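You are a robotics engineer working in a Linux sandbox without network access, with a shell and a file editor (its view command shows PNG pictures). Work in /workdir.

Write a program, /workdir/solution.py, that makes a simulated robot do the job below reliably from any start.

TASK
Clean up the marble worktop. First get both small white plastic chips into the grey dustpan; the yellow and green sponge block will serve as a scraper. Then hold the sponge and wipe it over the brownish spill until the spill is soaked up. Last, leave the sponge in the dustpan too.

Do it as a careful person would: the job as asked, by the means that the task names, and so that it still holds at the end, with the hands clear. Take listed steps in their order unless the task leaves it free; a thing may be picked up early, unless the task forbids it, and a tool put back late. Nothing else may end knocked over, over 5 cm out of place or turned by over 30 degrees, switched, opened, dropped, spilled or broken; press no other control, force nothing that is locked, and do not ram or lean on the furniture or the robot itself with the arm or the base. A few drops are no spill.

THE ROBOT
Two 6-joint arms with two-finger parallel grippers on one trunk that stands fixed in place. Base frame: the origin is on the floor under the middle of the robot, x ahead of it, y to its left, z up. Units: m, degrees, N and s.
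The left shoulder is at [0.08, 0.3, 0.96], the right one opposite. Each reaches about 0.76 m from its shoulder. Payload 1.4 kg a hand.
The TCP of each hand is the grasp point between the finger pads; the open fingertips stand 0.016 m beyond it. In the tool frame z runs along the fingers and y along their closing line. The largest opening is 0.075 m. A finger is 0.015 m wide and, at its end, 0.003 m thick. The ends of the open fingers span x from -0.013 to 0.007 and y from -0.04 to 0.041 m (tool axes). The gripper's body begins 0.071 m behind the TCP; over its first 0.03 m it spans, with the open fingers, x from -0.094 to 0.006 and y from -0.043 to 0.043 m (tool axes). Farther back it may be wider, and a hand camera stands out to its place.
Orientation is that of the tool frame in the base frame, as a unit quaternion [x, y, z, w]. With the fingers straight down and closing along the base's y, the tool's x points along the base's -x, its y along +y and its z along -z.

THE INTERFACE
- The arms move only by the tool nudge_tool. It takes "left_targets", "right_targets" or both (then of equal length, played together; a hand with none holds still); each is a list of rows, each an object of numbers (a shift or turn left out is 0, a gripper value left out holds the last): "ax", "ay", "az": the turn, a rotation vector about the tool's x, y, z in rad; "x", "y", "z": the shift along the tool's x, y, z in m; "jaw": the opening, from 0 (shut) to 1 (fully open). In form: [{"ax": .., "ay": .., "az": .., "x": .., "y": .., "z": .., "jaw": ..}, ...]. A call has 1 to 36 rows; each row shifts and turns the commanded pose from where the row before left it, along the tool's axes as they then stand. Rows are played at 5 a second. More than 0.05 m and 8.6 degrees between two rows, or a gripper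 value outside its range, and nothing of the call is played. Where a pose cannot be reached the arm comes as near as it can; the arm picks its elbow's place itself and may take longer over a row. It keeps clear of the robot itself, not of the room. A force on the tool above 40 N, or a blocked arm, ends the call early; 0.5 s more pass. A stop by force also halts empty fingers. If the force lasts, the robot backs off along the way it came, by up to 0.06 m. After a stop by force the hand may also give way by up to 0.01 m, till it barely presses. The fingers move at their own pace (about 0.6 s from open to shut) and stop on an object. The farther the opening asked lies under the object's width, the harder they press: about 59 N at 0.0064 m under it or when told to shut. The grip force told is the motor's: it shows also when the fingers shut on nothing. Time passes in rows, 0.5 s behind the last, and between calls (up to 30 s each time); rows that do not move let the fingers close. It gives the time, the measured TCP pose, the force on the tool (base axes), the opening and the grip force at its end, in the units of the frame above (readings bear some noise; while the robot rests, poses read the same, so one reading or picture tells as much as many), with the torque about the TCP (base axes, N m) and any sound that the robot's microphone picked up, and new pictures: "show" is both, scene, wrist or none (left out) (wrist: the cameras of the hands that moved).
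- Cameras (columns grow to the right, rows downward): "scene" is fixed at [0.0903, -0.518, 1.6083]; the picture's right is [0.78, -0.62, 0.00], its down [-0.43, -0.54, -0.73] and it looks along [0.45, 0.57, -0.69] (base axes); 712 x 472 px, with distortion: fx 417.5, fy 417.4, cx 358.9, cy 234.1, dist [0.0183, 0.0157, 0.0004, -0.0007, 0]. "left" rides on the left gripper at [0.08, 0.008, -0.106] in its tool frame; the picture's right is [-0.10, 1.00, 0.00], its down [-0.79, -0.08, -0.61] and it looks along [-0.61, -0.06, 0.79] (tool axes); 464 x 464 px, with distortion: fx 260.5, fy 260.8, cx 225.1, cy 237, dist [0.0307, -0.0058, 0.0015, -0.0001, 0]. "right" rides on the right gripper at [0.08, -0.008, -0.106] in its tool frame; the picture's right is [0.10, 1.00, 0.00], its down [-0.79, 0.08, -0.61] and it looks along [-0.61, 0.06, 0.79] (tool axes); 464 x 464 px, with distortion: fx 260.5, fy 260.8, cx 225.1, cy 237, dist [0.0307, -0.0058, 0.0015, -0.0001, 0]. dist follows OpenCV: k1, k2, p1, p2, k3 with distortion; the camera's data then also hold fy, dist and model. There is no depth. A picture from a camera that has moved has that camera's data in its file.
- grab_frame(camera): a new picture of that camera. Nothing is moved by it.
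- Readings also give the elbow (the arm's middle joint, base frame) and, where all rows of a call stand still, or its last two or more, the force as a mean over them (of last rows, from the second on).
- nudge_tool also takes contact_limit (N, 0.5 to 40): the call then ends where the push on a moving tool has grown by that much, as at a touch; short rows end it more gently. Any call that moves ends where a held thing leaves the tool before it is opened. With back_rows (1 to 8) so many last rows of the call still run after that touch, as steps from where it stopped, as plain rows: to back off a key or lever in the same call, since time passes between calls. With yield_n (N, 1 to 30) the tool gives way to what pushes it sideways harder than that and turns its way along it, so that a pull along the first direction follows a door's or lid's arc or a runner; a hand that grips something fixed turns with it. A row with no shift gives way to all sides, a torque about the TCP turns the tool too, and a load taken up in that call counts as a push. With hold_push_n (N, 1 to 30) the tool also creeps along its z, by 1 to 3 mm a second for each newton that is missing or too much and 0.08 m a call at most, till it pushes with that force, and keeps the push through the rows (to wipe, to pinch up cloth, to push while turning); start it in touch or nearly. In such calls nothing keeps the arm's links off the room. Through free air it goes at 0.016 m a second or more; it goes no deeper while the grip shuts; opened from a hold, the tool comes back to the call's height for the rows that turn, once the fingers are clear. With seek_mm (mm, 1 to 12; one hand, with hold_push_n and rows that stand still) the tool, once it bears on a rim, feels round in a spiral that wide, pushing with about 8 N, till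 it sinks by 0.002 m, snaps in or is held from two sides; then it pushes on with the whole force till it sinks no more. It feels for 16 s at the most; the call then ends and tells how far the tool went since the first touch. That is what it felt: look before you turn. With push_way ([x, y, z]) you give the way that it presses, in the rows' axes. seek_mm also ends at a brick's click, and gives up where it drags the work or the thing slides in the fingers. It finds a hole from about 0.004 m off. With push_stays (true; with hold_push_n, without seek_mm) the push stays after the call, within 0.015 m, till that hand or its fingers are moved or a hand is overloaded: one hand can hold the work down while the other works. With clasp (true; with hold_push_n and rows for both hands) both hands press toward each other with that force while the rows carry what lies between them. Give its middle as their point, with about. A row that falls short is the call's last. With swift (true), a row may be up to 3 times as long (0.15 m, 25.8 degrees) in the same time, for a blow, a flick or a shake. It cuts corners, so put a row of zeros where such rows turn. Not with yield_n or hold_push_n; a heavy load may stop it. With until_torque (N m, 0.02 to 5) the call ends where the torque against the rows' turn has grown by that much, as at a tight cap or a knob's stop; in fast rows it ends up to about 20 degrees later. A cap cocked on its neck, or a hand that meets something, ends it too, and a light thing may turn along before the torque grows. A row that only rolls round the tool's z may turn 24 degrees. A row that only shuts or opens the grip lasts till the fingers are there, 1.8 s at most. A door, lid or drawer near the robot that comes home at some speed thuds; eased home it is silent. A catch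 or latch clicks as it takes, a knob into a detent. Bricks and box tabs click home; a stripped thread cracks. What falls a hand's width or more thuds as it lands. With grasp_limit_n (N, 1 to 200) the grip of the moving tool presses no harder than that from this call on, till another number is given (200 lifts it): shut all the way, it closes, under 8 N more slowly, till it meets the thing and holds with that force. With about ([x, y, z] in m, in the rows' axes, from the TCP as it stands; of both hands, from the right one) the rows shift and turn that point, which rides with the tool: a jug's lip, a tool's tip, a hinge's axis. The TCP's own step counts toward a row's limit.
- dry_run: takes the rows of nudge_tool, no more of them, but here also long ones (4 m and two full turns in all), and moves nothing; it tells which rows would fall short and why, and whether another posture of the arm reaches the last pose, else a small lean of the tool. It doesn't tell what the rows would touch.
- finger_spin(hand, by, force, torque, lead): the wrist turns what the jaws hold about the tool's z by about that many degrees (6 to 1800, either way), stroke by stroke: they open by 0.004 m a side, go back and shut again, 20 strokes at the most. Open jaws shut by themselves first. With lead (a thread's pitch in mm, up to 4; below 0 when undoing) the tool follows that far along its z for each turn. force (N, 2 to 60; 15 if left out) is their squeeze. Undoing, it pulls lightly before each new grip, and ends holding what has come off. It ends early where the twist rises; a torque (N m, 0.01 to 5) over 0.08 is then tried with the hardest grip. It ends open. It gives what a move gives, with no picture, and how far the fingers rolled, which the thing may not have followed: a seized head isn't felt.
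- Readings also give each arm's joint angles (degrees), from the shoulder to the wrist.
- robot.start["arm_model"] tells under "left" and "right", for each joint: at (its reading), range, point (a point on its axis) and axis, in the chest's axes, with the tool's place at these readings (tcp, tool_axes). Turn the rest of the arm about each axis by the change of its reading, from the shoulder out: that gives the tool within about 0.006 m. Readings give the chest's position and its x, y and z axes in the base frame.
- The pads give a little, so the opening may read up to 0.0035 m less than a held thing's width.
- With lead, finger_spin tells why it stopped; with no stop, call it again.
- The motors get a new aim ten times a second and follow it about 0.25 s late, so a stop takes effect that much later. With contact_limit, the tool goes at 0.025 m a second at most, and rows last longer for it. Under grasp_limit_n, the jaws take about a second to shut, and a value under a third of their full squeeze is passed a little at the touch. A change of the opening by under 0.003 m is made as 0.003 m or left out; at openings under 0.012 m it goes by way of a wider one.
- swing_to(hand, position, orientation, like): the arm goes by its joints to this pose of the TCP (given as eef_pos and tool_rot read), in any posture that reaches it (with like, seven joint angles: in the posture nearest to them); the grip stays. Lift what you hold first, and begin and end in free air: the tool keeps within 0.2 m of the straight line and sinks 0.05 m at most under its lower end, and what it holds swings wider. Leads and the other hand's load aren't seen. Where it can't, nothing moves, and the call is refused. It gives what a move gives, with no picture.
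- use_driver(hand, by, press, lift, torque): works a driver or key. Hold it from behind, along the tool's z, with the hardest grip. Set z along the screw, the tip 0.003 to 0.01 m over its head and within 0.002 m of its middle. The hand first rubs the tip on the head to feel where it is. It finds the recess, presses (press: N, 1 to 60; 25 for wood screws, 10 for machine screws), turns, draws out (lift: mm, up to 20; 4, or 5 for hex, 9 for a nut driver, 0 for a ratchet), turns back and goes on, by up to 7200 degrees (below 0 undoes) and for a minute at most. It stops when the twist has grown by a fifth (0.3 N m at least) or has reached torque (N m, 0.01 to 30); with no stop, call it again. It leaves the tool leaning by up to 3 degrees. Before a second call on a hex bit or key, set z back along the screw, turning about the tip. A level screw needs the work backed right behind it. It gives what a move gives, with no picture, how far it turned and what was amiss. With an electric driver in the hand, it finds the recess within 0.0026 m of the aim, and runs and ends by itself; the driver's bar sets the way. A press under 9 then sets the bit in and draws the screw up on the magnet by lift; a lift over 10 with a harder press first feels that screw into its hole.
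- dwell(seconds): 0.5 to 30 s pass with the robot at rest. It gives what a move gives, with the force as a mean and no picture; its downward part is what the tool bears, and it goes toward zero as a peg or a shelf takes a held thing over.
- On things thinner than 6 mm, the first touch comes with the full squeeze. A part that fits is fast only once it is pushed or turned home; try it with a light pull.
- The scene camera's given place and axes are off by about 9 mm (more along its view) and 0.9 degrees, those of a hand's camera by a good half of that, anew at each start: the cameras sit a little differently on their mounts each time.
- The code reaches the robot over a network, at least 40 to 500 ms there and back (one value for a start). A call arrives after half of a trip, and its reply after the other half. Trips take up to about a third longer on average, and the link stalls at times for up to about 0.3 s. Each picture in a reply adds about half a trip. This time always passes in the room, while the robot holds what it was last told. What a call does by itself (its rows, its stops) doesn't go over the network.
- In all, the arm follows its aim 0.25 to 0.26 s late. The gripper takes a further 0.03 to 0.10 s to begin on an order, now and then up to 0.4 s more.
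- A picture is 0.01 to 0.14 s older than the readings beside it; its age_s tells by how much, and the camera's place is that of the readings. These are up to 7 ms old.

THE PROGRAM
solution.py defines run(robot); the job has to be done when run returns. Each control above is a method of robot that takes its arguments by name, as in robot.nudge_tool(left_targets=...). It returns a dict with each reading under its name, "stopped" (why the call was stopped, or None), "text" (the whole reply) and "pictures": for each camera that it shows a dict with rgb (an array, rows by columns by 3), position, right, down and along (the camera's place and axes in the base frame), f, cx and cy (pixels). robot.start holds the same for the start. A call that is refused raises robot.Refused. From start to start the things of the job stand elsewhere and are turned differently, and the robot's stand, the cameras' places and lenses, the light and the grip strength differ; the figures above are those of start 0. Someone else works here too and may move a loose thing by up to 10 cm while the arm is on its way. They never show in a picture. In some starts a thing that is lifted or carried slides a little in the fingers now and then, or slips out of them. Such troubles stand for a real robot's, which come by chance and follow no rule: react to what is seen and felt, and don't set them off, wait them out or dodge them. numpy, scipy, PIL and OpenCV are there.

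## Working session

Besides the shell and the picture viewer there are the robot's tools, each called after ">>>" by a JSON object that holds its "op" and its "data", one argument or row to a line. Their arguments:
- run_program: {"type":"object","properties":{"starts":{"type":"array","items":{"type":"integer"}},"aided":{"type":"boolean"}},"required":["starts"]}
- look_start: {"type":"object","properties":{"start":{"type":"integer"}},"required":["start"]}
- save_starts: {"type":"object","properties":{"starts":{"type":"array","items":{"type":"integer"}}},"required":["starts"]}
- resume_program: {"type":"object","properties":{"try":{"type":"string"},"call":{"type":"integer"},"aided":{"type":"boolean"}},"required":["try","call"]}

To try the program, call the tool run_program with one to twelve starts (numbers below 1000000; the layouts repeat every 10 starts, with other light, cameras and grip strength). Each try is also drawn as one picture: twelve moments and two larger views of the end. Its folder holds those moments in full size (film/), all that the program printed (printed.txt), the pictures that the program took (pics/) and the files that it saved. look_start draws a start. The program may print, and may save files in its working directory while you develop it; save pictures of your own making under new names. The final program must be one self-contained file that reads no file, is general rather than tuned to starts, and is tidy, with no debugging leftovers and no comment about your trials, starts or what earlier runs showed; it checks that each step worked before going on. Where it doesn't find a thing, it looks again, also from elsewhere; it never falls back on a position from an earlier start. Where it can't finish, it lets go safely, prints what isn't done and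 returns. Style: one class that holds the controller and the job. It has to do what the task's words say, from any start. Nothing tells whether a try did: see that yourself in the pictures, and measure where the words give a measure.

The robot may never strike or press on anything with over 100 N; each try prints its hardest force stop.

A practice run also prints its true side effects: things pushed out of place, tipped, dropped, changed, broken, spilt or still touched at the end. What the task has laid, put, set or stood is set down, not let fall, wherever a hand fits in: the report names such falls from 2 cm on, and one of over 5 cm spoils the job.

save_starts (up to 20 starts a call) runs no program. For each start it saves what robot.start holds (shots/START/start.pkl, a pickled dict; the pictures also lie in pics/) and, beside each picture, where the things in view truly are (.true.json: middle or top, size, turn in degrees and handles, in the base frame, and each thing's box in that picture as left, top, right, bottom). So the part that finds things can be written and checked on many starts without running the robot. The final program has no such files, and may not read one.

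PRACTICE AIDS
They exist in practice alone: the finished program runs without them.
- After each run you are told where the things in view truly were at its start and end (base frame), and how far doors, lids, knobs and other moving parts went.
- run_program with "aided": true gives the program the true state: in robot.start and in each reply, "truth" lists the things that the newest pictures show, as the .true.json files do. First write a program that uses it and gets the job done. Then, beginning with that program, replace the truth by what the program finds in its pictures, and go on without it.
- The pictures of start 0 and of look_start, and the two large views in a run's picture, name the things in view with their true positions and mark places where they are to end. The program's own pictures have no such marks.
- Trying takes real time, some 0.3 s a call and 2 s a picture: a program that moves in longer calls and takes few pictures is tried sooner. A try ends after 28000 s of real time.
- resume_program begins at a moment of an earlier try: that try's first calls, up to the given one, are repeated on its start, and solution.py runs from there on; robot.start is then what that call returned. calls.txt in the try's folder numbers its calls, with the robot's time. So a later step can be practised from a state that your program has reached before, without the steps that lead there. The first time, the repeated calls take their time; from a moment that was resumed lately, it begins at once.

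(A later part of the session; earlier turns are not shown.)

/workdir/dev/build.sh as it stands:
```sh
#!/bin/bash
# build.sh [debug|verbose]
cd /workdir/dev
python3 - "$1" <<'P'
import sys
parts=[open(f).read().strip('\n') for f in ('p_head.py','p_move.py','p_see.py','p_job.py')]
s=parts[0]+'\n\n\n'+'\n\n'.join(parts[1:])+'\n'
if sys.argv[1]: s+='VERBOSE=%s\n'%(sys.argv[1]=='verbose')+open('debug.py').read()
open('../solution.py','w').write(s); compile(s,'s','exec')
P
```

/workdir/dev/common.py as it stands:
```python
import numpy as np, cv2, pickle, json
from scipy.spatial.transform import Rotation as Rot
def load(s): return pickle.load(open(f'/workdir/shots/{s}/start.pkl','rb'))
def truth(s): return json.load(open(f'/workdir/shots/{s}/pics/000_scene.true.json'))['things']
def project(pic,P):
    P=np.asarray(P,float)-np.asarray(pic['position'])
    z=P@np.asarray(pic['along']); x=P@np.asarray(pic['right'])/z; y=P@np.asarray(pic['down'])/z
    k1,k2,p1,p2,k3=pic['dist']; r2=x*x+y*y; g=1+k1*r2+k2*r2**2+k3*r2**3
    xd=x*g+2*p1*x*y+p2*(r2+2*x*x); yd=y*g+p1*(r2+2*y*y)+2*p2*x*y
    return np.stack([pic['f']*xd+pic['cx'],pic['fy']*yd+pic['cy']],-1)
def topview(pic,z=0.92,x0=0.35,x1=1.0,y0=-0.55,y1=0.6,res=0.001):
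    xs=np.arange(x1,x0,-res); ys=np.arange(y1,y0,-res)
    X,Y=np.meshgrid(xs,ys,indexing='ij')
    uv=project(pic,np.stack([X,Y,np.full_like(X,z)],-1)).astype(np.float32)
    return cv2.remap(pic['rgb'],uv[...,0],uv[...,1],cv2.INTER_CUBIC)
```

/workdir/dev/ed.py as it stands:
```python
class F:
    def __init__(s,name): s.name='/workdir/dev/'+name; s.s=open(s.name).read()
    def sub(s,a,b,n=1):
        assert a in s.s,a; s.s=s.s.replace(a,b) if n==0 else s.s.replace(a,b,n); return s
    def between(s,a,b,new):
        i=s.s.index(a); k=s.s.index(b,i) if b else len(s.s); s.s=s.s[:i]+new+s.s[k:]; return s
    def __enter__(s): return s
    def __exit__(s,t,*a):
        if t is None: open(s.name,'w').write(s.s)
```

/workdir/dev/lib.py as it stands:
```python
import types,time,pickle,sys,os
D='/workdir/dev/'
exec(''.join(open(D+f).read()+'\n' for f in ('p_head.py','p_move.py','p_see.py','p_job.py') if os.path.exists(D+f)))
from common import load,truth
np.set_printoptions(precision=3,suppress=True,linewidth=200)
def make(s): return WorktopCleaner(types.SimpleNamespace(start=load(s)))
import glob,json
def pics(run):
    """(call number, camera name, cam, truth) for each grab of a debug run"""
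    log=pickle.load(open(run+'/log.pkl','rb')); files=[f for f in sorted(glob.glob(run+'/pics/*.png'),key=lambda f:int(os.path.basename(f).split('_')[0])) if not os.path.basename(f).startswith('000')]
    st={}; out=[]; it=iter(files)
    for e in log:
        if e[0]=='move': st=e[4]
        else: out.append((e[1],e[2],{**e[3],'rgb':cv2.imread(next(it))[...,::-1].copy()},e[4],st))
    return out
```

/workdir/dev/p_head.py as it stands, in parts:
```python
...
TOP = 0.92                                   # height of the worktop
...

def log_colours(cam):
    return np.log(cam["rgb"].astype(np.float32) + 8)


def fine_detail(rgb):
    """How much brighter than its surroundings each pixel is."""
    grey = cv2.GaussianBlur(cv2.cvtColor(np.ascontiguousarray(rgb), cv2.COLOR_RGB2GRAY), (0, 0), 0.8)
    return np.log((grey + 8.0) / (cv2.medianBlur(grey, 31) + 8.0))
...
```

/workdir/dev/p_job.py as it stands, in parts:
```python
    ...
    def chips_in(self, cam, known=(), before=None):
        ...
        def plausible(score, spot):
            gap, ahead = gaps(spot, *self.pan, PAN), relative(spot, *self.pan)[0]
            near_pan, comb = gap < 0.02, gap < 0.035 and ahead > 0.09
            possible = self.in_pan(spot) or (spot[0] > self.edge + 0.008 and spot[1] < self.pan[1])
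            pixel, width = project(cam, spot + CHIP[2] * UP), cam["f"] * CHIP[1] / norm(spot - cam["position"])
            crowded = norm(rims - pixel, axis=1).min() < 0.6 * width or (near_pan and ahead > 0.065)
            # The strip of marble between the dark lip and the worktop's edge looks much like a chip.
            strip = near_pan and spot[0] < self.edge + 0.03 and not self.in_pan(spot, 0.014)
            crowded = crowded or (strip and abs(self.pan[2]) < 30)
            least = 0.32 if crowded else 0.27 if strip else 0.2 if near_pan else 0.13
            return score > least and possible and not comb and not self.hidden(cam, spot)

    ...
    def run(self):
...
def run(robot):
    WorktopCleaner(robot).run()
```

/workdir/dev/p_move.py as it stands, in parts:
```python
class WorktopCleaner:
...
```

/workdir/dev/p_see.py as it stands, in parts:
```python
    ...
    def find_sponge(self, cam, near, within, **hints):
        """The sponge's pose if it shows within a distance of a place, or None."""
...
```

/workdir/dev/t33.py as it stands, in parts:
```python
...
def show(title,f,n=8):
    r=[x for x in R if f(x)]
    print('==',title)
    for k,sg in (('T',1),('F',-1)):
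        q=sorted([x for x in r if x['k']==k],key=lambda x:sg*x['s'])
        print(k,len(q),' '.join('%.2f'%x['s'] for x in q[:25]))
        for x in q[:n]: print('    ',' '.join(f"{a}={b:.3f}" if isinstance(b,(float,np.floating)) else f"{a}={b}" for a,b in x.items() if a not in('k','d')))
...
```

```bash
cd /workdir/dev && python3 - <<'E'
from ed import F
with F('p_head.py') as f:
    f.sub('''def log_colours(cam):
    return np.log(cam["rgb"].astype(np.float32) + 8)
''','''def log_colours(cam):
    """The picture's log colours, without the cast that its nearly grey parts show."""
    colours = np.log(cam["rgb"].astype(np.float32) + 8)
    unclipped = colours[::4, ::4][cam["rgb"][::4, ::4].max(2) < 245]
    tints = unclipped - unclipped.mean(1, keepdims=True)
    return colours - np.median(tints[np.abs(tints).max(1) < 0.18], 0)
''')
E
cat > t40.py <<'E'
from lib import *
import lib,re
from multiprocessing import Pool
new=log_colours
old=lambda cam: np.log(cam["rgb"].astype(np.float32) + 8)
def one(run):
    out=[]
    txt=open(run+'/dbg.txt').read()
    calls={int(m.group(1)) for m in re.finditer(r'\[(\d+)\] (sight_sponge|sponge_in) -> \{',txt)}
    j=WorktopCleaner(types.SimpleNamespace(start={}))
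    P=[p for p in pics(run) if p[0] in calls]
    for n,name,cam,tr,st in P[::3]:
        row=[]
        for f,gain in ((old,1),(new,1),(new,np.array([1.1,0.97,0.9])*0.75),(new,np.array([0.9,1.03,1.1])*1.2)):
            lib.log_colours=f
            c={**cam,'rgb':np.clip(cam['rgb']*gain,0,255).astype(np.uint8)}
            if name=='scene': s=j.find_sponge(c,np.array([0.56,0,TOP]),(0.16,0.7))
            else:
                p=np.array(st[name+'_eef_pos']); s=j.find_sponge(c,p,0.2,pivot=p,play=0.03)
            row.append([s['misfit'],*s['at'],s['yaw']] if s else [np.nan]*5)
        out.append((run[-12:],n,name,np.array(row)))
    return out
with Pool(2) as p: R=sum(p.map(one,sorted(glob.glob('/workdir/runs/044_*')+glob.glob('/workdir/runs/041_*'))),[])
for name in ('left','right','scene'):
    A=np.array([r[3] for r in R if r[2]==name]); print(name,len(A),'nan',np.isnan(A[:,:,0]).sum(0),'misfit p50',np.nanmedian(A[:,:,0],0)*1000,'p95',np.nanpercentile(A[:,:,0],95,axis=0)*1000,'max',np.nanmax(A[:,:,0],0)*1000)
    print('   shift vs new p95',np.nanpercentile(norm(A[:,:,1:3]-A[:,1:2,1:3],axis=2),95,axis=0)*1000,'max',np.nanmax(norm(A[:,:,1:3]-A[:,1:2,1:3],axis=2),axis=0)*1000)
for r in R:
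    if not (r[3][:,0]<0.009).all(): print(r[:3],r[3][:,0]*1000)
E
time python3 t40.py | head -50
```

```text
left 110 nan [0 0 0 0] misfit p50 [2.038 2.006 1.998 2.02 ] p95 [3.527 3.33  3.512 3.379] max [4.562 5.306 5.321 5.113]
   shift vs new p95 [0.915 0.    0.28  0.306] max [2.101 0.    0.489 0.373]
right 30 nan [0 0 0 0] misfit p50 [2.013 1.843 1.927 1.948] p95 [19.946  2.576  9.874  2.591] max [21.08   2.782 19.42   2.881]
   shift vs new p95 [11.25   0.     3.889  0.241] max [21.674  0.    12.58   0.312]
scene 64 nan [0 0 0 0] misfit p50 [4.591 4.159 4.139 4.168] p95 [9.177 8.856 8.906 9.396] max [20.272 17.52  17.594 17.352]
   shift vs new p95 [0.981 0.    0.566 0.75 ] max [1.608 0.    0.75  1.087]
('41_start1001', 393, 'scene') [20.272 17.52  17.594 17.352]
('/041_start65', 323, 'scene') [9.556 3.858 4.065 4.166]
('044_start108', 139, 'right') [20.745  1.766 19.42   2.051]
('044_start108', 154, 'right') [18.969  2.782 15.159  2.786]
('044_start108', 169, 'right') [21.08   1.772  3.414  2.023]
('/044_start75', 20, 'scene') [11.272  7.62   9.744  9.438]
('/044_start80', 20, 'scene') [ 9.3    9.834  9.673 10.507]
('/044_start80', 116, 'scene') [8.443 8.934 8.914 9.769]
('/044_start80', 128, 'scene') [8.286 9.608 8.861 9.162]
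real	1m22.794s
user	2m39.128s
sys	0m1.565s
```

```bash
cd /workdir/dev && cat t35.py | head -50; ls t*.py a*.py | tr '\n' ' '; ls /workdir/shots | wc -l
```

```text
from t18 import *
def one(c):
    j=setup(c); got=j.chips_in(c['cam'],(),c['before'])
    bad=[g for g in got if min([norm(g-t) for t in c['chips']]+[1])>0.02]
    dup=len(got)==2 and len(c['chips'])==2 and len({int(np.argmin([norm(g-t) for t in c['chips']])) for g in got})==1
    if bad or len(got)<len(c['chips']) or dup:
        return f"{c['run']} {c['n']} yaw {c['pan'][2]:.0f} n={len(got)}/{len(c['chips'])} dup={dup} false {[b[:2].round(3).tolist() for b in bad]} apart {norm(c['chips'][0]-c['chips'][-1]):.3f} true {[(np.ravel(relative(t,*j.pan))+[.11,0]).round(3).tolist()+[bool(j.hidden(c['cam'],t))] for t in c['chips']]}"
with Pool(2) as p: print('\n'.join(filter(None,p.map(one,sum((pickle.load(open(f'cases_{k}.pkl','rb')) for k in ('new','old','3')),[])))))
a1.py a10.py a11.py a12.py a2.py a20.py a21.py a22.py a3.py a4.py a5.py a6.py a7.py a8.py a9.py t1.py t10.py t11.py t12.py t13.py t14.py t15.py t16.py t17.py t18.py t19.py t2.py t20.py t21.py t22.py t23.py t24.py t25.py t26.py t27.py t28.py t29.py t3.py t30.py t31.py t32.py t33.py t34.py t35.py t36.py t4.py t40.py t5.py t6.py t7.py t8.py t9.py 60
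```

```bash
cd /workdir/dev && cat a4.py; python3 a4.py 044_start72 044_start73 044_start74 044_start75 044_start76 044_start77 044_start80 044_start82 044_start83 044_start85 044_start109 | tail -12
```

```text
import sys; sys.path.insert(0,'/workdir/dev')
from lib import *
import re
rows=[]
for run in sys.argv[1:]:
    P=[p for p in pics('/workdir/runs/'+run) if p[1]=='scene']
    txt=open('/workdir/runs/'+run+'/dbg.txt').read()
    ns=[int(n) for n in re.findall(r'\[(\d+)\] spill_in',txt)]
    j=make(0); ims=[]
    sel=[p for p in P if p[0] in ns] or P[-1:]
    for n,name,cam,tr,st in [P[0],sel[0],sel[-1]]:
        v,g=j.top_view(cam); im=np.nan_to_num(np.exp(v)-8)[35:185,230:470][::-1,::-1]
        ims.append(cv2.resize(np.clip(im,0,255),None,fx=1.5,fy=1.5))
    t=j.brownness(sel[0][2])[0]-j.brownness(P[0][2])[0].clip(None,0.1); t=np.clip(t[35:185,230:470][::-1,::-1]*1000,0,255)
    ims.append(cv2.resize(np.dstack([t]*3),None,fx=1.5,fy=1.5))
    rows.append(np.hstack(ims))
cv2.imwrite('/tmp/v.png',np.vstack(rows).astype(np.uint8)[...,::-1])
```

View /tmp/v.png

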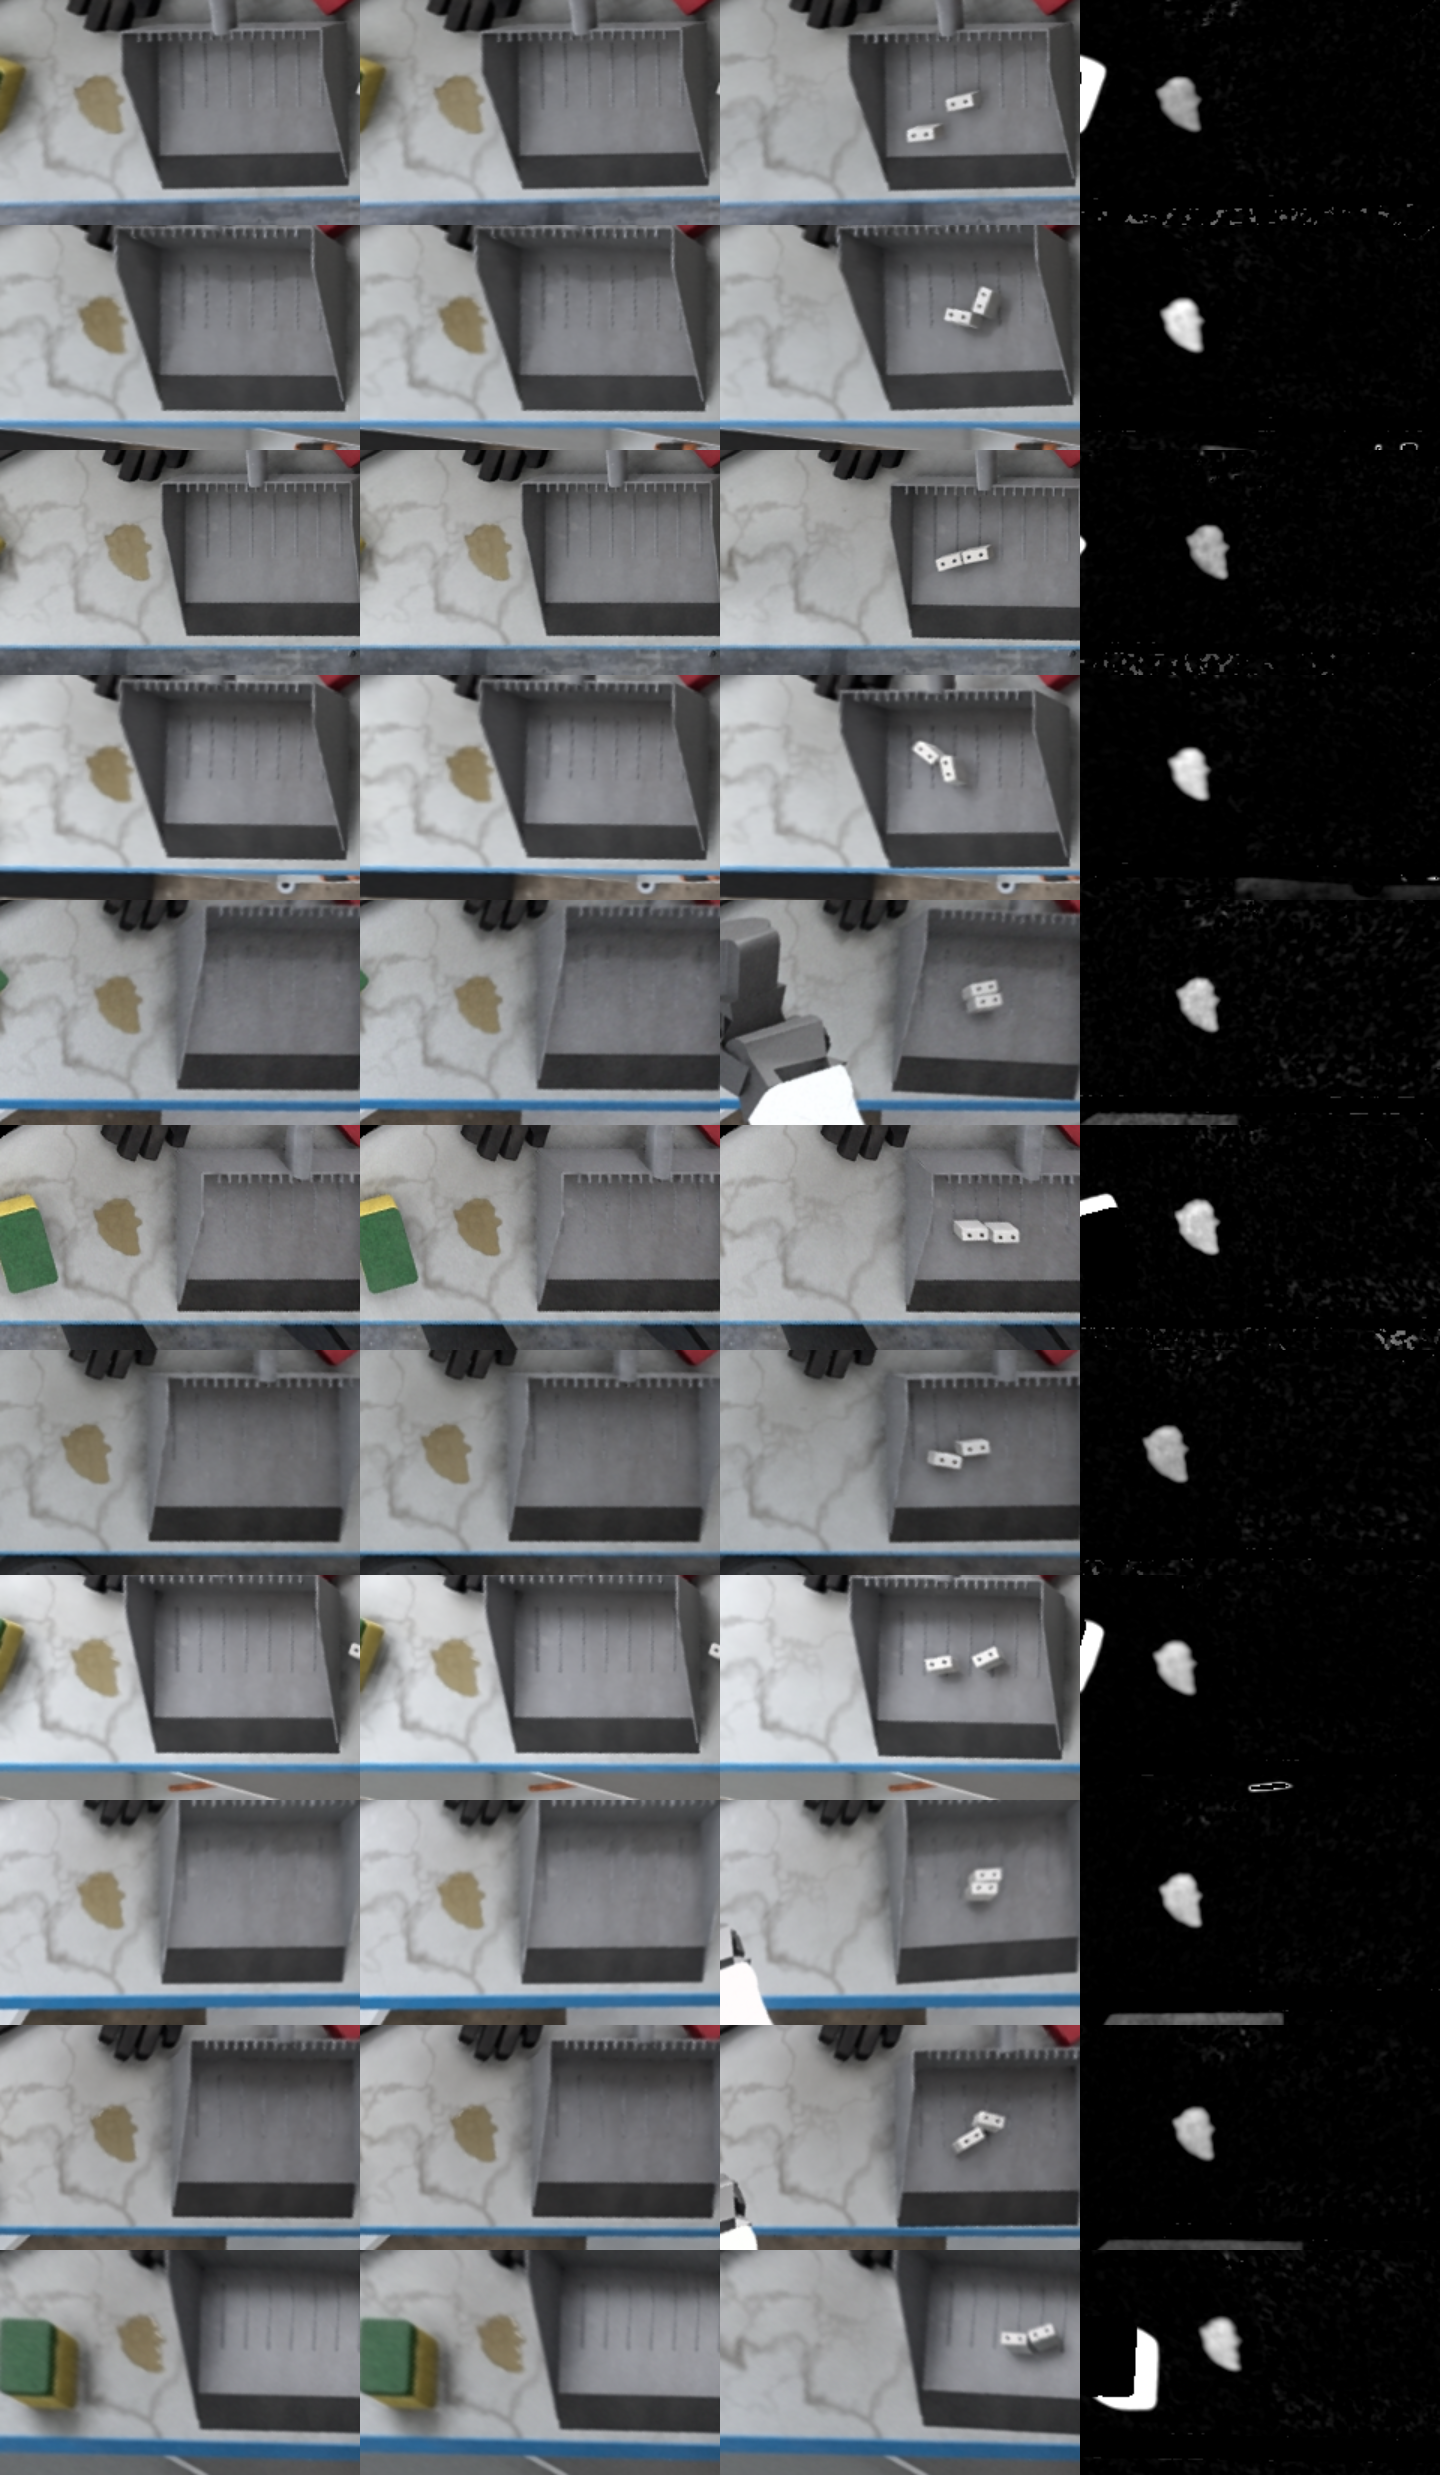

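```bash
cd /workdir/dev && (time python3 t35.py | cut -c1-170) 2>&1 | tail -30
```

```text
019_start19 144 yaw 90 n=1/2 dup=False false [] apart 0.062 true [[-0.097, -0.053, False], [-0.15, -0.086, True]]
020_start51 172 yaw 75 n=1/2 dup=False false [] apart 0.361 true [[0.111, 0.007, False], [-0.244, -0.057, False]]
020_start51 198 yaw 75 n=1/2 dup=False false [] apart 0.035 true [[0.11, 0.006, False], [0.103, -0.028, False]]
015_start4 30 yaw -1 n=1/2 dup=False false [] apart 0.135 true [[0.026, -0.218, False], [0.14, -0.147, False]]
015_start9 169 yaw 90 n=1/2 dup=False false [] apart 0.129 true [[0.193, -0.109, False], [0.121, -0.002, False]]
015_start9 243 yaw 1 n=1/2 dup=False false [] apart 0.128 true [[0.195, -0.106, False], [0.12, -0.002, False]]
016_start18 266 yaw -3 n=1/2 dup=False false [] apart 0.082 true [[0.078, 0.094, False], [0.119, 0.023, False]]
016_start21 162 yaw 76 n=1/2 dup=False false [] apart 0.253 true [[-0.137, -0.118, False], [0.102, -0.037, False]]
037_start51 202 yaw 78 n=0/2 dup=False false [] apart 0.020 true [[0.12, -0.017, False], [0.102, -0.008, False]]
037_start54 313 yaw -4 n=1/2 dup=False false [] apart 0.125 true [[0.105, 0.042, False], [0.194, -0.047, False]]
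037_start59 337 yaw -3 n=1/2 dup=False false [] apart 0.125 true [[0.119, -0.009, False], [0.01, -0.069, False]]
037_start59 380 yaw -4 n=1/2 dup=False false [] apart 0.125 true [[0.119, -0.009, False], [0.011, -0.07, False]]
040_start53 193 yaw 87 n=2/2 dup=True false [] apart 0.017 true [[0.129, -0.0, False], [0.113, 0.004, False]]
040_start53 205 yaw 87 n=2/2 dup=True false [] apart 0.017 true [[0.129, -0.0, False], [0.113, 0.004, False]]
040_start55 310 yaw 2 n=2/2 dup=True false [] apart 0.018 true [[0.114, 0.02, False], [0.123, 0.036, False]]
040_start59 275 yaw -1 n=1/2 dup=False false [] apart 0.021 true [[0.137, 0.005, False], [0.117, 0.012, False]]
040_start88 183 yaw 87 n=1/2 dup=False false [] apart 0.120 true [[-0.019, 0.054, False], [0.099, 0.029, False]]
040_start88 470 yaw 3 n=1/2 dup=False false [] apart 0.113 true [[0.023, -0.05, False], [0.106, 0.027, False]]
040_start88 515 yaw 3 n=1/2 dup=False false [] apart 0.113 true [[0.023, -0.05, False], [0.106, 0.027, False]]

real	1m52.527s
user	3m18.881s
sys	0m20.036s
```

```bash
cd /workdir/dev && cp p_head.py /tmp/p_head_wb.py && python3 - <<'E'
from ed import F
with F('p_head.py') as f:
    f.sub('''    return colours - np.median(tints[np.abs(tints).max(1) < 0.18], 0)
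''','''    return colours
''')
E
python3 t35.py | cut -c1-60; cp /tmp/p_head_wb.py p_head.py; python3 -c "
import pickle
print(sum(len(pickle.load(open(f'cases_{k}.pkl','rb'))) for k in ('new','old','3')))"
```

```text
019_start19 144 yaw 90 n=1/2 dup=False false [] apart 0.062 
020_start51 172 yaw 75 n=1/2 dup=False false [] apart 0.361 
020_start51 198 yaw 75 n=1/2 dup=False false [] apart 0.035 
015_start4 30 yaw -1 n=1/2 dup=False false [] apart 0.135 tr
015_start9 169 yaw 90 n=1/2 dup=False false [] apart 0.129 t
015_start9 243 yaw 1 n=1/2 dup=False false [] apart 0.128 tr
016_start18 266 yaw -3 n=1/2 dup=False false [] apart 0.082 
016_start21 162 yaw 76 n=1/2 dup=False false [] apart 0.253 
037_start51 202 yaw 78 n=0/2 dup=False false [] apart 0.020 
037_start54 313 yaw -4 n=1/2 dup=False false [] apart 0.125 
037_start59 337 yaw -3 n=1/2 dup=False false [] apart 0.125 
037_start59 380 yaw -4 n=1/2 dup=False false [] apart 0.125 
040_start53 193 yaw 87 n=2/2 dup=True false [] apart 0.017 t
040_start53 205 yaw 87 n=2/2 dup=True false [] apart 0.017 t
040_start55 310 yaw 2 n=2/2 dup=True false [] apart 0.018 tr
040_start88 470 yaw 3 n=1/2 dup=False false [] apart 0.113 t
040_start88 515 yaw 3 n=1/2 dup=False false [] apart 0.113 t
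564
```

```bash
cd /workdir/dev && cat a20.py | head -30; python3 a20.py 040_start88:183 2>&1 | tail -12
```

```text
# a20.py RUN:CALL ... : zoomed scene around the pan lip with scores
import sys; sys.path.insert(0,'/workdir/dev')
from lib import *
import re
ims=[]
for arg in sys.argv[1:]:
    run,n=arg.split(':'); n=int(n); P={p[0]:p for p in pics('/workdir/runs/'+run)}
    snaps=pickle.load(open('/workdir/runs/'+run+'/snaps.pkl','rb')); k=min((k for k,v in snaps.items() if v),key=lambda k:abs(k-n))
    j=make(int(run.split('start')[1])%60); j.__dict__.update(pickle.loads(snaps[k])); j.state.update(P[n][4])
    cam=moved_camera(P[n][2],j.scene_error[:3],j.scene_error[3:],P[n][2]['position'])
    j.pan=j.find_pan(cam,j.pan,0.13)
    sp=j.chip_spots(cam,(j.edge-0.04,-0.55),(j.edge+0.27,j.pan[1]+0.09))
    ch=[np.array(t['centre']) for t in P[n][3] if t['name']=='corner block']
    print(arg,j.pan,[(round(float(s),2),p[:2].round(3).tolist(),'T' if min([norm((p-c)[:2]) for c in ch]+[1])<0.022 else '') for s,p in sp[:9]])
    print('  marks',[m[:2].round(3).tolist() for m in j.new_marks(cam,j.before['turned']['rgb'])], 'got',j.chips_in(cam,(),j.before['turned']))
    c=project(cam,placed([(-0.13,0,0)],*j.pan))[0].astype(int)
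    im=cam['rgb'][max(c[1]-75,0):c[1]+75,max(c[0]-110,0):c[0]+110]
    ims.append(cv2.resize(im,(880,600),interpolation=cv2.INTER_CUBIC))
if len(ims)%2: ims.append(ims[0]*0)
cv2.imwrite('/tmp/v.png',np.vstack([np.hstack(ims[i:i+2]) for i in range(0,len(ims),2)])[...,::-1])
040_start88:183 [ 0.553  0.111 86.75 ] [(0.49, [0.524, 0.096], 'T'), (0.19, [0.493, -0.003], 'T'), (0.14, [0.491, 0.194], ''), (0.09, [0.56, -0.001], ''), (0.08, [0.492, -0.037], 'T'), (0.06, [0.633, 0.185], ''), (0.06, [0.447, 0.004], ''), (0.06, [0.53, 0.192], ''), (0.05, [0.456, -0.115], '')]
  marks [[0.685, 0.192], [0.522, 0.05], [-0.026, 0.269], [0.487, 0.201], [0.742, 0.264], [0.519, 0.104], [0.583, 0.227], [0.499, 0.233], [0.571, 0.289], [0.722, 0.239], [-0.097, 0.29], [0.051, -0.966], [0.792, 0.276], [0.199, -0.832], [-0.117, -1.085], [0.435, 0.165], [-0.158, -0.07], [-0.044, -1.14], [-0.071, 0.089], [0.677, 0.255], [-0.175, -0.137], [0.184, -0.985], [0.549, 0.428], [0.883, 0.185], [0.439, 0.483], [0.82, 0.232], [0.166, 0.439], [-0.09, 0.022], [-0.011, 0.399], [-0.04, 0.097], [0.053, -0.799], [0.121, -0.844], [0.017, -0.817], [0.558, 0.226], [0.86, 0.111]] got [array([0.524, 0.096, 0.92 ])]
```

```bash
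cd /workdir/dev && sed -i 's/0.27 if strip else 0.2 if near_pan/0.27 if strip else 0.18 if near_pan/' p_job.py && python3 t35.py | cut -c1-80
```

```text
019_start19 144 yaw 90 n=1/2 dup=False false [] apart 0.062 true [[-0.097, -0.05
020_start51 172 yaw 75 n=1/2 dup=False false [] apart 0.361 true [[0.111, 0.007,
020_start51 198 yaw 75 n=1/2 dup=False false [] apart 0.035 true [[0.11, 0.006, 
015_start4 30 yaw -1 n=1/2 dup=False false [] apart 0.135 true [[0.026, -0.218, 
015_start9 169 yaw 90 n=1/2 dup=False false [] apart 0.129 true [[0.193, -0.109,
015_start9 243 yaw 1 n=1/2 dup=False false [] apart 0.128 true [[0.195, -0.106, 
016_start18 266 yaw -3 n=1/2 dup=False false [] apart 0.082 true [[0.078, 0.094,
016_start21 162 yaw 76 n=1/2 dup=False false [] apart 0.253 true [[-0.137, -0.11
037_start51 202 yaw 78 n=0/2 dup=False false [] apart 0.020 true [[0.12, -0.017,
037_start54 313 yaw -4 n=1/2 dup=False false [] apart 0.125 true [[0.105, 0.042,
037_start59 337 yaw -3 n=1/2 dup=False false [] apart 0.125 true [[0.119, -0.009
037_start59 380 yaw -4 n=1/2 dup=False false [] apart 0.125 true [[0.119, -0.009
040_start53 193 yaw 87 n=2/2 dup=True false [] apart 0.017 true [[0.129, -0.0, F
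040_start53 205 yaw 87 n=2/2 dup=True false [] apart 0.017 true [[0.129, -0.0, F
040_start55 310 yaw 2 n=2/2 dup=True false [] apart 0.018 true [[0.114, 0.02, Fa
040_start59 275 yaw -1 n=1/2 dup=False false [] apart 0.021 true [[0.137, 0.005,
040_start88 470 yaw 3 n=1/2 dup=False false [] apart 0.113 true [[0.023, -0.05, 
040_start88 515 yaw 3 n=1/2 dup=False false [] apart 0.113 true [[0.023, -0.05, 
```

```bash
cd /workdir/dev && ./build.sh debug
```

```text
(no output)
```

>>> {"op": "run_program", "data": {
  "starts": [108,118,128,119,129,101,111,110,84,86,87,94],
  "aided": true
}}

```text
start 108: the program ran to its end; ended at 541 s after 327 calls; force stops 0; side effects: none; picture: runs/045_start108/film.png
truly, at the start (base frame, m): corner block middle [0.52, -0.132, 0.928], turned 75.0 degrees; dustpan middle [0.628, 0.04, 0.952], turned -180.0 degrees; corner block middle [0.544, -0.175, 0.928], turned 11.0 degrees; sponge middle [0.496, 0.41, 0.936]; top near drawer runner middle [0.705, -0.356, 0.818], slid to 0.0 (shut 0.0, open 0.4)
truly, at the end (base frame, m): corner block middle [0.582, 0.065, 0.932], turned 100.0 degrees; dustpan middle [0.627, 0.029, 0.952], turned 179.0 degrees; corner block middle [0.599, 0.072, 0.932], turned -81.0 degrees; sponge middle [0.556, 0.006, 0.94]
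truly, parts that move: top near drawer runner slides from 0 (shut) to 400 (open) mm: 0 at the start, 0 to 0 on the way, 0 at the end; worktop drill trigger slides from 0 (shut) to 7 (open) mm: -0 at the start, -0 to -0 on the way, -0 at the end; worktop drill direction switch slides from -4 (shut) to 4 (open) mm: 4 at the start, 4 to 4 on the way, 4 at the end
undone 0 {'take_sponge': 5, 'lay_sponge': 5, 'scrape_once': 2, 'lift_pan_along': 4, 'wipe ': 2, 'holds_sponge -> False': 0, 'locate_sponge': 1, 'nudge_sponge': 0} !! 0 []

start 118: the program ran to its end; ended at 484 s after 306 calls; force stops 0; side effects: none; picture: runs/045_start118/film.png
truly, at the start (base frame, m): corner block middle [0.52, -0.132, 0.928], turned 75.0 degrees; dustpan middle [0.628, 0.04, 0.952], turned -180.0 degrees; corner block middle [0.544, -0.175, 0.928], turned 11.0 degrees; sponge middle [0.496, 0.41, 0.936]; top near drawer runner middle [0.705, -0.356, 0.818], slid to 0.0 (shut 0.0, open 0.4)
truly, at the end (base frame, m): corner block middle [0.569, 0.116, 0.932], turned 47.0 degrees; dustpan middle [0.629, 0.028, 0.952], turned 179.0 degrees; corner block middle [0.574, 0.059, 0.932], turned -78.0 degrees; sponge middle [0.563, -0.008, 0.94]
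truly, parts that move: top near drawer runner slides from 0 (shut) to 400 (open) mm: 0 at the start, 0 to 0 on the way, 0 at the end; worktop drill trigger slides from 0 (shut) to 7 (open) mm: -0 at the start, -0 to -0 on the way, -0 at the end; worktop drill direction switch slides from -4 (shut) to 4 (open) mm: 4 at the start, 4 to 4 on the way, 4 at the end
undone 0 {'take_sponge': 5, 'lay_sponge': 5, 'scrape_once': 1, 'lift_pan_along': 4, 'wipe ': 2, 'holds_sponge -> False': 0, 'locate_sponge': 1, 'nudge_sponge': 0} !! 0 []

start 128: the program ran to its end; ended at 528 s after 341 calls; force stops 0; side effects: none; picture: runs/045_start128/film.png
truly, at the start (base frame, m): corner block middle [0.52, -0.132, 0.928], turned 75.0 degrees; dustpan middle [0.628, 0.04, 0.952], turned -180.0 degrees; corner block middle [0.544, -0.175, 0.928], turned 11.0 degrees; sponge middle [0.496, 0.41, 0.936]; top near drawer runner middle [0.705, -0.356, 0.818], slid to 0.0 (shut 0.0, open 0.4)
truly, at the end (base frame, m): corner block middle [0.643, 0.079, 0.931], turned -174.0 degrees; dustpan middle [0.617, 0.034, 0.952], turned 177.0 degrees; corner block middle [0.56, 0.055, 0.932], turned -81.0 degrees; sponge middle [0.557, -0.01, 0.94]
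truly, parts that move: top near drawer runner slides from 0 (shut) to 400 (open) mm: 0 at the start, 0 to 0 on the way, 0 at the end; worktop drill trigger slides from 0 (shut) to 7 (open) mm: -0 at the start, -0 to -0 on the way, -0 at the end; worktop drill direction switch slides from -4 (shut) to 4 (open) mm: 4 at the start, 4 to 4 on the way, 4 at the end
undone 0 {'take_sponge': 5, 'lay_sponge': 5, 'scrape_once': 1, 'lift_pan_along': 5, 'wipe ': 3, 'holds_sponge -> False': 0, 'locate_sponge': 1, 'nudge_sponge': 0} !! 3 []

start 119: the program ran to its end; ended at 510 s after 333 calls; force stops 0; side effects: none; picture: runs/045_start119/film.png
truly, at the start (base frame, m): corner block middle [0.597, -0.217, 0.928], turned -141.0 degrees; dustpan middle [0.628, -0.06, 0.952], turned -180.0 degrees; corner block middle [0.63, -0.27, 0.928], turned -66.0 degrees; sponge middle [0.526, 0.254, 0.936]; work glove middle [0.746, 0.323, 0.929]
truly, at the end (base frame, m): corner block middle [0.578, -0.037, 0.932], turned 84.0 degrees; dustpan middle [0.62, -0.064, 0.952], turned -180.0 degrees; corner block middle [0.559, -0.007, 0.932], turned -78.0 degrees; sponge middle [0.541, -0.09, 0.941]
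truly, parts that move: worktop drill direction switch slides from -4 (shut) to 4 (open) mm: 4 at the start, 4 to 4 on the way, 4 at the end; worktop drill trigger slides from 0 (shut) to 7 (open) mm: -0 at the start, -0 to -0 on the way, -0 at the end
undone 0 {'take_sponge': 5, 'lay_sponge': 5, 'scrape_once': 2, 'lift_pan_along': 4, 'wipe ': 2, 'holds_sponge -> False': 0, 'locate_sponge': 1, 'nudge_sponge': 0} !! 2 []

start 129: the program ran to its end; ended at 584 s after 327 calls; force stops 0; side effects: none; picture: runs/045_start129/film.png
truly, at the start (base frame, m): corner block middle [0.597, -0.217, 0.928], turned -141.0 degrees; dustpan middle [0.628, -0.06, 0.952], turned -180.0 degrees; corner block middle [0.63, -0.27, 0.928], turned -66.0 degrees; sponge middle [0.526, 0.254, 0.936]; work glove middle [0.746, 0.323, 0.929]
truly, at the end (base frame, m): corner block middle [0.567, -0.072, 0.932], turned 115.0 degrees; dustpan middle [0.625, -0.054, 0.952], turned 179.0 degrees; corner block middle [0.557, -0.027, 0.932], turned -56.0 degrees; sponge middle [0.598, 0.004, 0.94]
truly, parts that move: worktop drill direction switch slides from -4 (shut) to 4 (open) mm: 4 at the start, 4 to 4 on the way, 4 at the end; worktop drill trigger slides from 0 (shut) to 7 (open) mm: -0 at the start, -0 to -0 on the way, -0 at the end
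undone 0 {'take_sponge': 5, 'lay_sponge': 5, 'scrape_once': 1, 'lift_pan_along': 4, 'wipe ': 2, 'holds_sponge -> False': 0, 'locate_sponge': 1, 'nudge_sponge': 0} !! 2 []

start 101: the program ran to its end; ended at 925 s after 621 calls; force stops 0; side effects: none; picture: runs/045_start101/film.png
truly, at the start (base frame, m): corner block middle [0.636, -0.285, 0.928], turned 59.0 degrees; dustpan middle [0.678, -0.06, 0.952], turned -180.0 degrees; corner block middle [0.546, -0.377, 0.928], turned 39.0 degrees; sponge middle [0.571, 0.269, 0.936]; work glove middle [0.796, 0.323, 0.929]; work glove middle [0.83, -0.23, 0.929]
truly, at the end (base frame, m): corner block middle [0.589, -0.055, 0.932], turned -82.0 degrees; dustpan middle [0.678, -0.061, 0.952], turned -179.0 degrees; corner block middle [0.533, -0.483, 0.928], turned 1.0 degrees; sponge middle [0.607, 0.009, 0.94]
truly, parts that move: worktop drill direction switch slides from -4 (shut) to 4 (open) mm: 4 at the start, 4 to 4 on the way, 4 at the end; worktop drill trigger slides from 0 (shut) to 7 (open) mm: -0 at the start, -0 to -0 on the way, -0 at the end; top near drawer runner slides from 0 (shut) to 400 (open) mm: 0 at the start, 0 to 0 on the way, 0 at the end
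undone 1 {'take_sponge': 12, 'lay_sponge': 12, 'scrape_once': 2, 'lift_pan_along': 5, 'wipe ': 2, 'holds_sponge -> False': 0, 'locate_sponge': 1, 'nudge_sponge': 0} !! 4 ['Not done: scrape the chips into the dustpan and put it back.']

start 111: the program ran to its end; ended at 561 s after 356 calls; force stops 0; side effects: none; picture: runs/045_start111/film.png
truly, at the start (base frame, m): corner block middle [0.636, -0.285, 0.928], turned 59.0 degrees; dustpan middle [0.678, -0.06, 0.952], turned -180.0 degrees; corner block middle [0.546, -0.377, 0.928], turned 39.0 degrees; sponge middle [0.571, 0.269, 0.936]; top near drawer runner middle [0.755, -0.456, 0.818], slid to 0.0 (shut 0.0, open 0.4); work glove middle [0.796, 0.323, 0.929]; work glove middle [0.83, -0.23, 0.929]
truly, at the end (base frame, m): corner block middle [0.621, -0.056, 0.932], turned -75.0 degrees; dustpan middle [0.671, -0.066, 0.952], turned 178.0 degrees; corner block middle [0.605, -0.059, 0.932], turned -75.0 degrees; sponge middle [0.592, 0.006, 0.941]
truly, parts that move: top near drawer runner slides from 0 (shut) to 400 (open) mm: 0 at the start, 0 to 0 on the way, 0 at the end; worktop drill direction switch slides from -4 (shut) to 4 (open) mm: 4 at the start, 4 to 4 on the way, 4 at the end; worktop drill trigger slides from 0 (shut) to 7 (open) mm: -0 at the start, -0 to -0 on the way, -0 at the end; middle near drawer runner slides from 0 (shut) to 400 (open) mm: 0 at the start, 0 to 0 on the way, 0 at the end
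undone 0 {'take_sponge': 5, 'lay_sponge': 5, 'scrape_once': 2, 'lift_pan_along': 4, 'wipe ': 2, 'holds_sponge -> False': 0, 'locate_sponge': 1, 'nudge_sponge': 0} !! 2 []

start 110: the program ran to its end; ended at 499 s after 341 calls; force stops 0; side effects: none; picture: runs/045_start110/film.png
truly, at the start (base frame, m): corner block middle [0.648, -0.13, 0.928], turned 149.0 degrees; dustpan middle [0.628, 0.04, 0.952], turned -180.0 degrees; corner block middle [0.648, -0.298, 0.928], turned 171.0 degrees; sponge middle [0.528, 0.438, 0.936]; top near drawer runner middle [0.705, -0.356, 0.818], slid to 0.0 (shut 0.0, open 0.4)
truly, at the end (base frame, m): corner block middle [0.555, 0.065, 0.932], turned 112.0 degrees; dustpan middle [0.626, 0.03, 0.952], turned 179.0 degrees; corner block middle [0.574, 0.062, 0.932], turned 112.0 degrees; sponge middle [0.556, -0.007, 0.94]
truly, parts that move: top near drawer runner slides from 0 (shut) to 400 (open) mm: 0 at the start, 0 to 0 on the way, 0 at the end; worktop drill direction switch slides from -4 (shut) to 4 (open) mm: 4 at the start, 4 to 4 on the way, 4 at the end; worktop drill trigger slides from 0 (shut) to 7 (open) mm: -0 at the start, -0 to -0 on the way, -0 at the end
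undone 0 {'take_sponge': 5, 'lay_sponge': 5, 'scrape_once': 2, 'lift_pan_along': 4, 'wipe ': 2, 'holds_sponge -> False': 0, 'locate_sponge': 1, 'nudge_sponge': 0} !! 0 []

start 84: the program ran to its end; ended at 610 s after 346 calls; force stops 0; side effects: none; picture: runs/045_start84/film.png
truly, at the start (base frame, m): corner block middle [0.48, -0.227, 0.928], turned -73.0 degrees; dustpan middle [0.628, -0.01, 0.952], turned -180.0 degrees; corner block middle [0.595, -0.157, 0.928], turned 168.0 degrees; sponge middle [0.565, 0.408, 0.936]; work glove middle [0.746, 0.373, 0.929]
truly, at the end (base frame, m): corner block middle [0.557, 0.031, 0.932], turned -78.0 degrees; dustpan middle [0.623, -0.013, 0.952], turned 179.0 degrees; corner block middle [0.572, 0.04, 0.932], turned 102.0 degrees; sponge middle [0.543, -0.029, 0.94]
truly, parts that move: worktop drill direction switch slides from -4 (shut) to 4 (open) mm: 4 at the start, 4 to 4 on the way, 4 at the end; worktop drill trigger slides from 0 (shut) to 7 (open) mm: -0 at the start, -0 to -0 on the way, -0 at the end; top near drawer runner slides from 0 (shut) to 400 (open) mm: 0 at the start, 0 to 0 on the way, 0 at the end
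undone 0 {'take_sponge': 5, 'lay_sponge': 5, 'scrape_once': 2, 'lift_pan_along': 4, 'wipe ': 2, 'holds_sponge -> False': 0, 'locate_sponge': 1, 'nudge_sponge': 0} !! 0 []

start 86: the program ran to its end; ended at 511 s after 335 calls; force stops 0; side effects: none; picture: runs/045_start86/film.png
truly, at the start (base frame, m): corner block middle [0.658, -0.285, 0.928], turned -128.0 degrees; dustpan middle [0.628, -0.01, 0.952], turned -180.0 degrees; corner block middle [0.463, -0.243, 0.928], turned -43.0 degrees; sponge middle [0.576, 0.402, 0.936]; work glove middle [0.746, 0.373, 0.929]
truly, at the end (base frame, m): corner block middle [0.577, -0.017, 0.932], turned 105.0 degrees; dustpan middle [0.614, -0.013, 0.952], turned 175.0 degrees; corner block middle [0.562, 0.036, 0.932], turned -97.0 degrees; sponge middle [0.524, -0.053, 0.942]
truly, parts that move: worktop drill direction switch slides from -4 (shut) to 4 (open) mm: 4 at the start, 4 to 4 on the way, 4 at the end; worktop drill trigger slides from 0 (shut) to 7 (open) mm: -0 at the start, -0 to -0 on the way, -0 at the end; top near drawer runner slides from 0 (shut) to 400 (open) mm: 0 at the start, 0 to 0 on the way, 0 at the end
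undone 0 {'take_sponge': 5, 'lay_sponge': 5, 'scrape_once': 2, 'lift_pan_along': 4, 'wipe ': 2, 'holds_sponge -> False': 0, 'locate_sponge': 1, 'nudge_sponge': 0} !! 4 []

start 87: the program ran to its end; ended at 535 s after 345 calls; force stops 0; side effects: none; picture: runs/045_start87/film.png
truly, at the start (base frame, m): corner block middle [0.47, -0.252, 0.928], turned -84.0 degrees; dustpan middle [0.628, -0.01, 0.952], turned -180.0 degrees; corner block middle [0.532, -0.324, 0.928], turned -94.0 degrees; sponge middle [0.561, 0.324, 0.936]; work glove middle [0.746, 0.373, 0.929]
truly, at the end (base frame, m): corner block middle [0.587, -0.01, 0.932], turned -141.0 degrees; dustpan middle [0.625, -0.021, 0.952], turned 179.0 degrees; corner block middle [0.58, 0.028, 0.932], turned -13.0 degrees; sponge middle [0.535, -0.056, 0.942]
truly, parts that move: worktop drill trigger slides from 0 (shut) to 7 (open) mm: -0 at the start, -0 to -0 on the way, -0 at the end; top near drawer runner slides from 0 (shut) to 400 (open) mm: 0 at the start, 0 to 0 on the way, 0 at the end; worktop drill direction switch slides from -4 (shut) to 4 (open) mm: 4 at the start, 4 to 4 on the way, 4 at the end
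undone 0 {'take_sponge': 5, 'lay_sponge': 5, 'scrape_once': 2, 'lift_pan_along': 5, 'wipe ': 2, 'holds_sponge -> False': 0, 'locate_sponge': 1, 'nudge_sponge': 0} !! 4 []

start 94: the program ran to its end; ended at 526 s after 336 calls; force stops 0; side effects: none; picture: runs/045_start94/film.png
truly, at the start (base frame, m): corner block middle [0.48, -0.227, 0.928], turned -73.0 degrees; dustpan middle [0.628, -0.01, 0.952], turned -180.0 degrees; corner block middle [0.595, -0.157, 0.928], turned 168.0 degrees; sponge middle [0.565, 0.408, 0.936]; work glove middle [0.746, 0.373, 0.929]
truly, at the end (base frame, m): corner block middle [0.555, 0.007, 0.932], turned -86.0 degrees; dustpan middle [0.622, -0.016, 0.952], turned 179.0 degrees; corner block middle [0.565, 0.036, 0.932], turned 121.0 degrees; sponge middle [0.54, -0.049, 0.941]
truly, parts that move: worktop drill direction switch slides from -4 (shut) to 4 (open) mm: 4 at the start, 4 to 4 on the way, 4 at the end; worktop drill trigger slides from 0 (shut) to 7 (open) mm: -0 at the start, -0 to -0 on the way, -0 at the end; top near drawer runner slides from 0 (shut) to 400 (open) mm: 0 at the start, 0 to 0 on the way, 0 at the end
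undone 0 {'take_sponge': 5, 'lay_sponge': 5, 'scrape_once': 2, 'lift_pan_along': 4, 'wipe ': 2, 'holds_sponge -> False': 0, 'locate_sponge': 1, 'nudge_sponge': 0} !! 3 []
```

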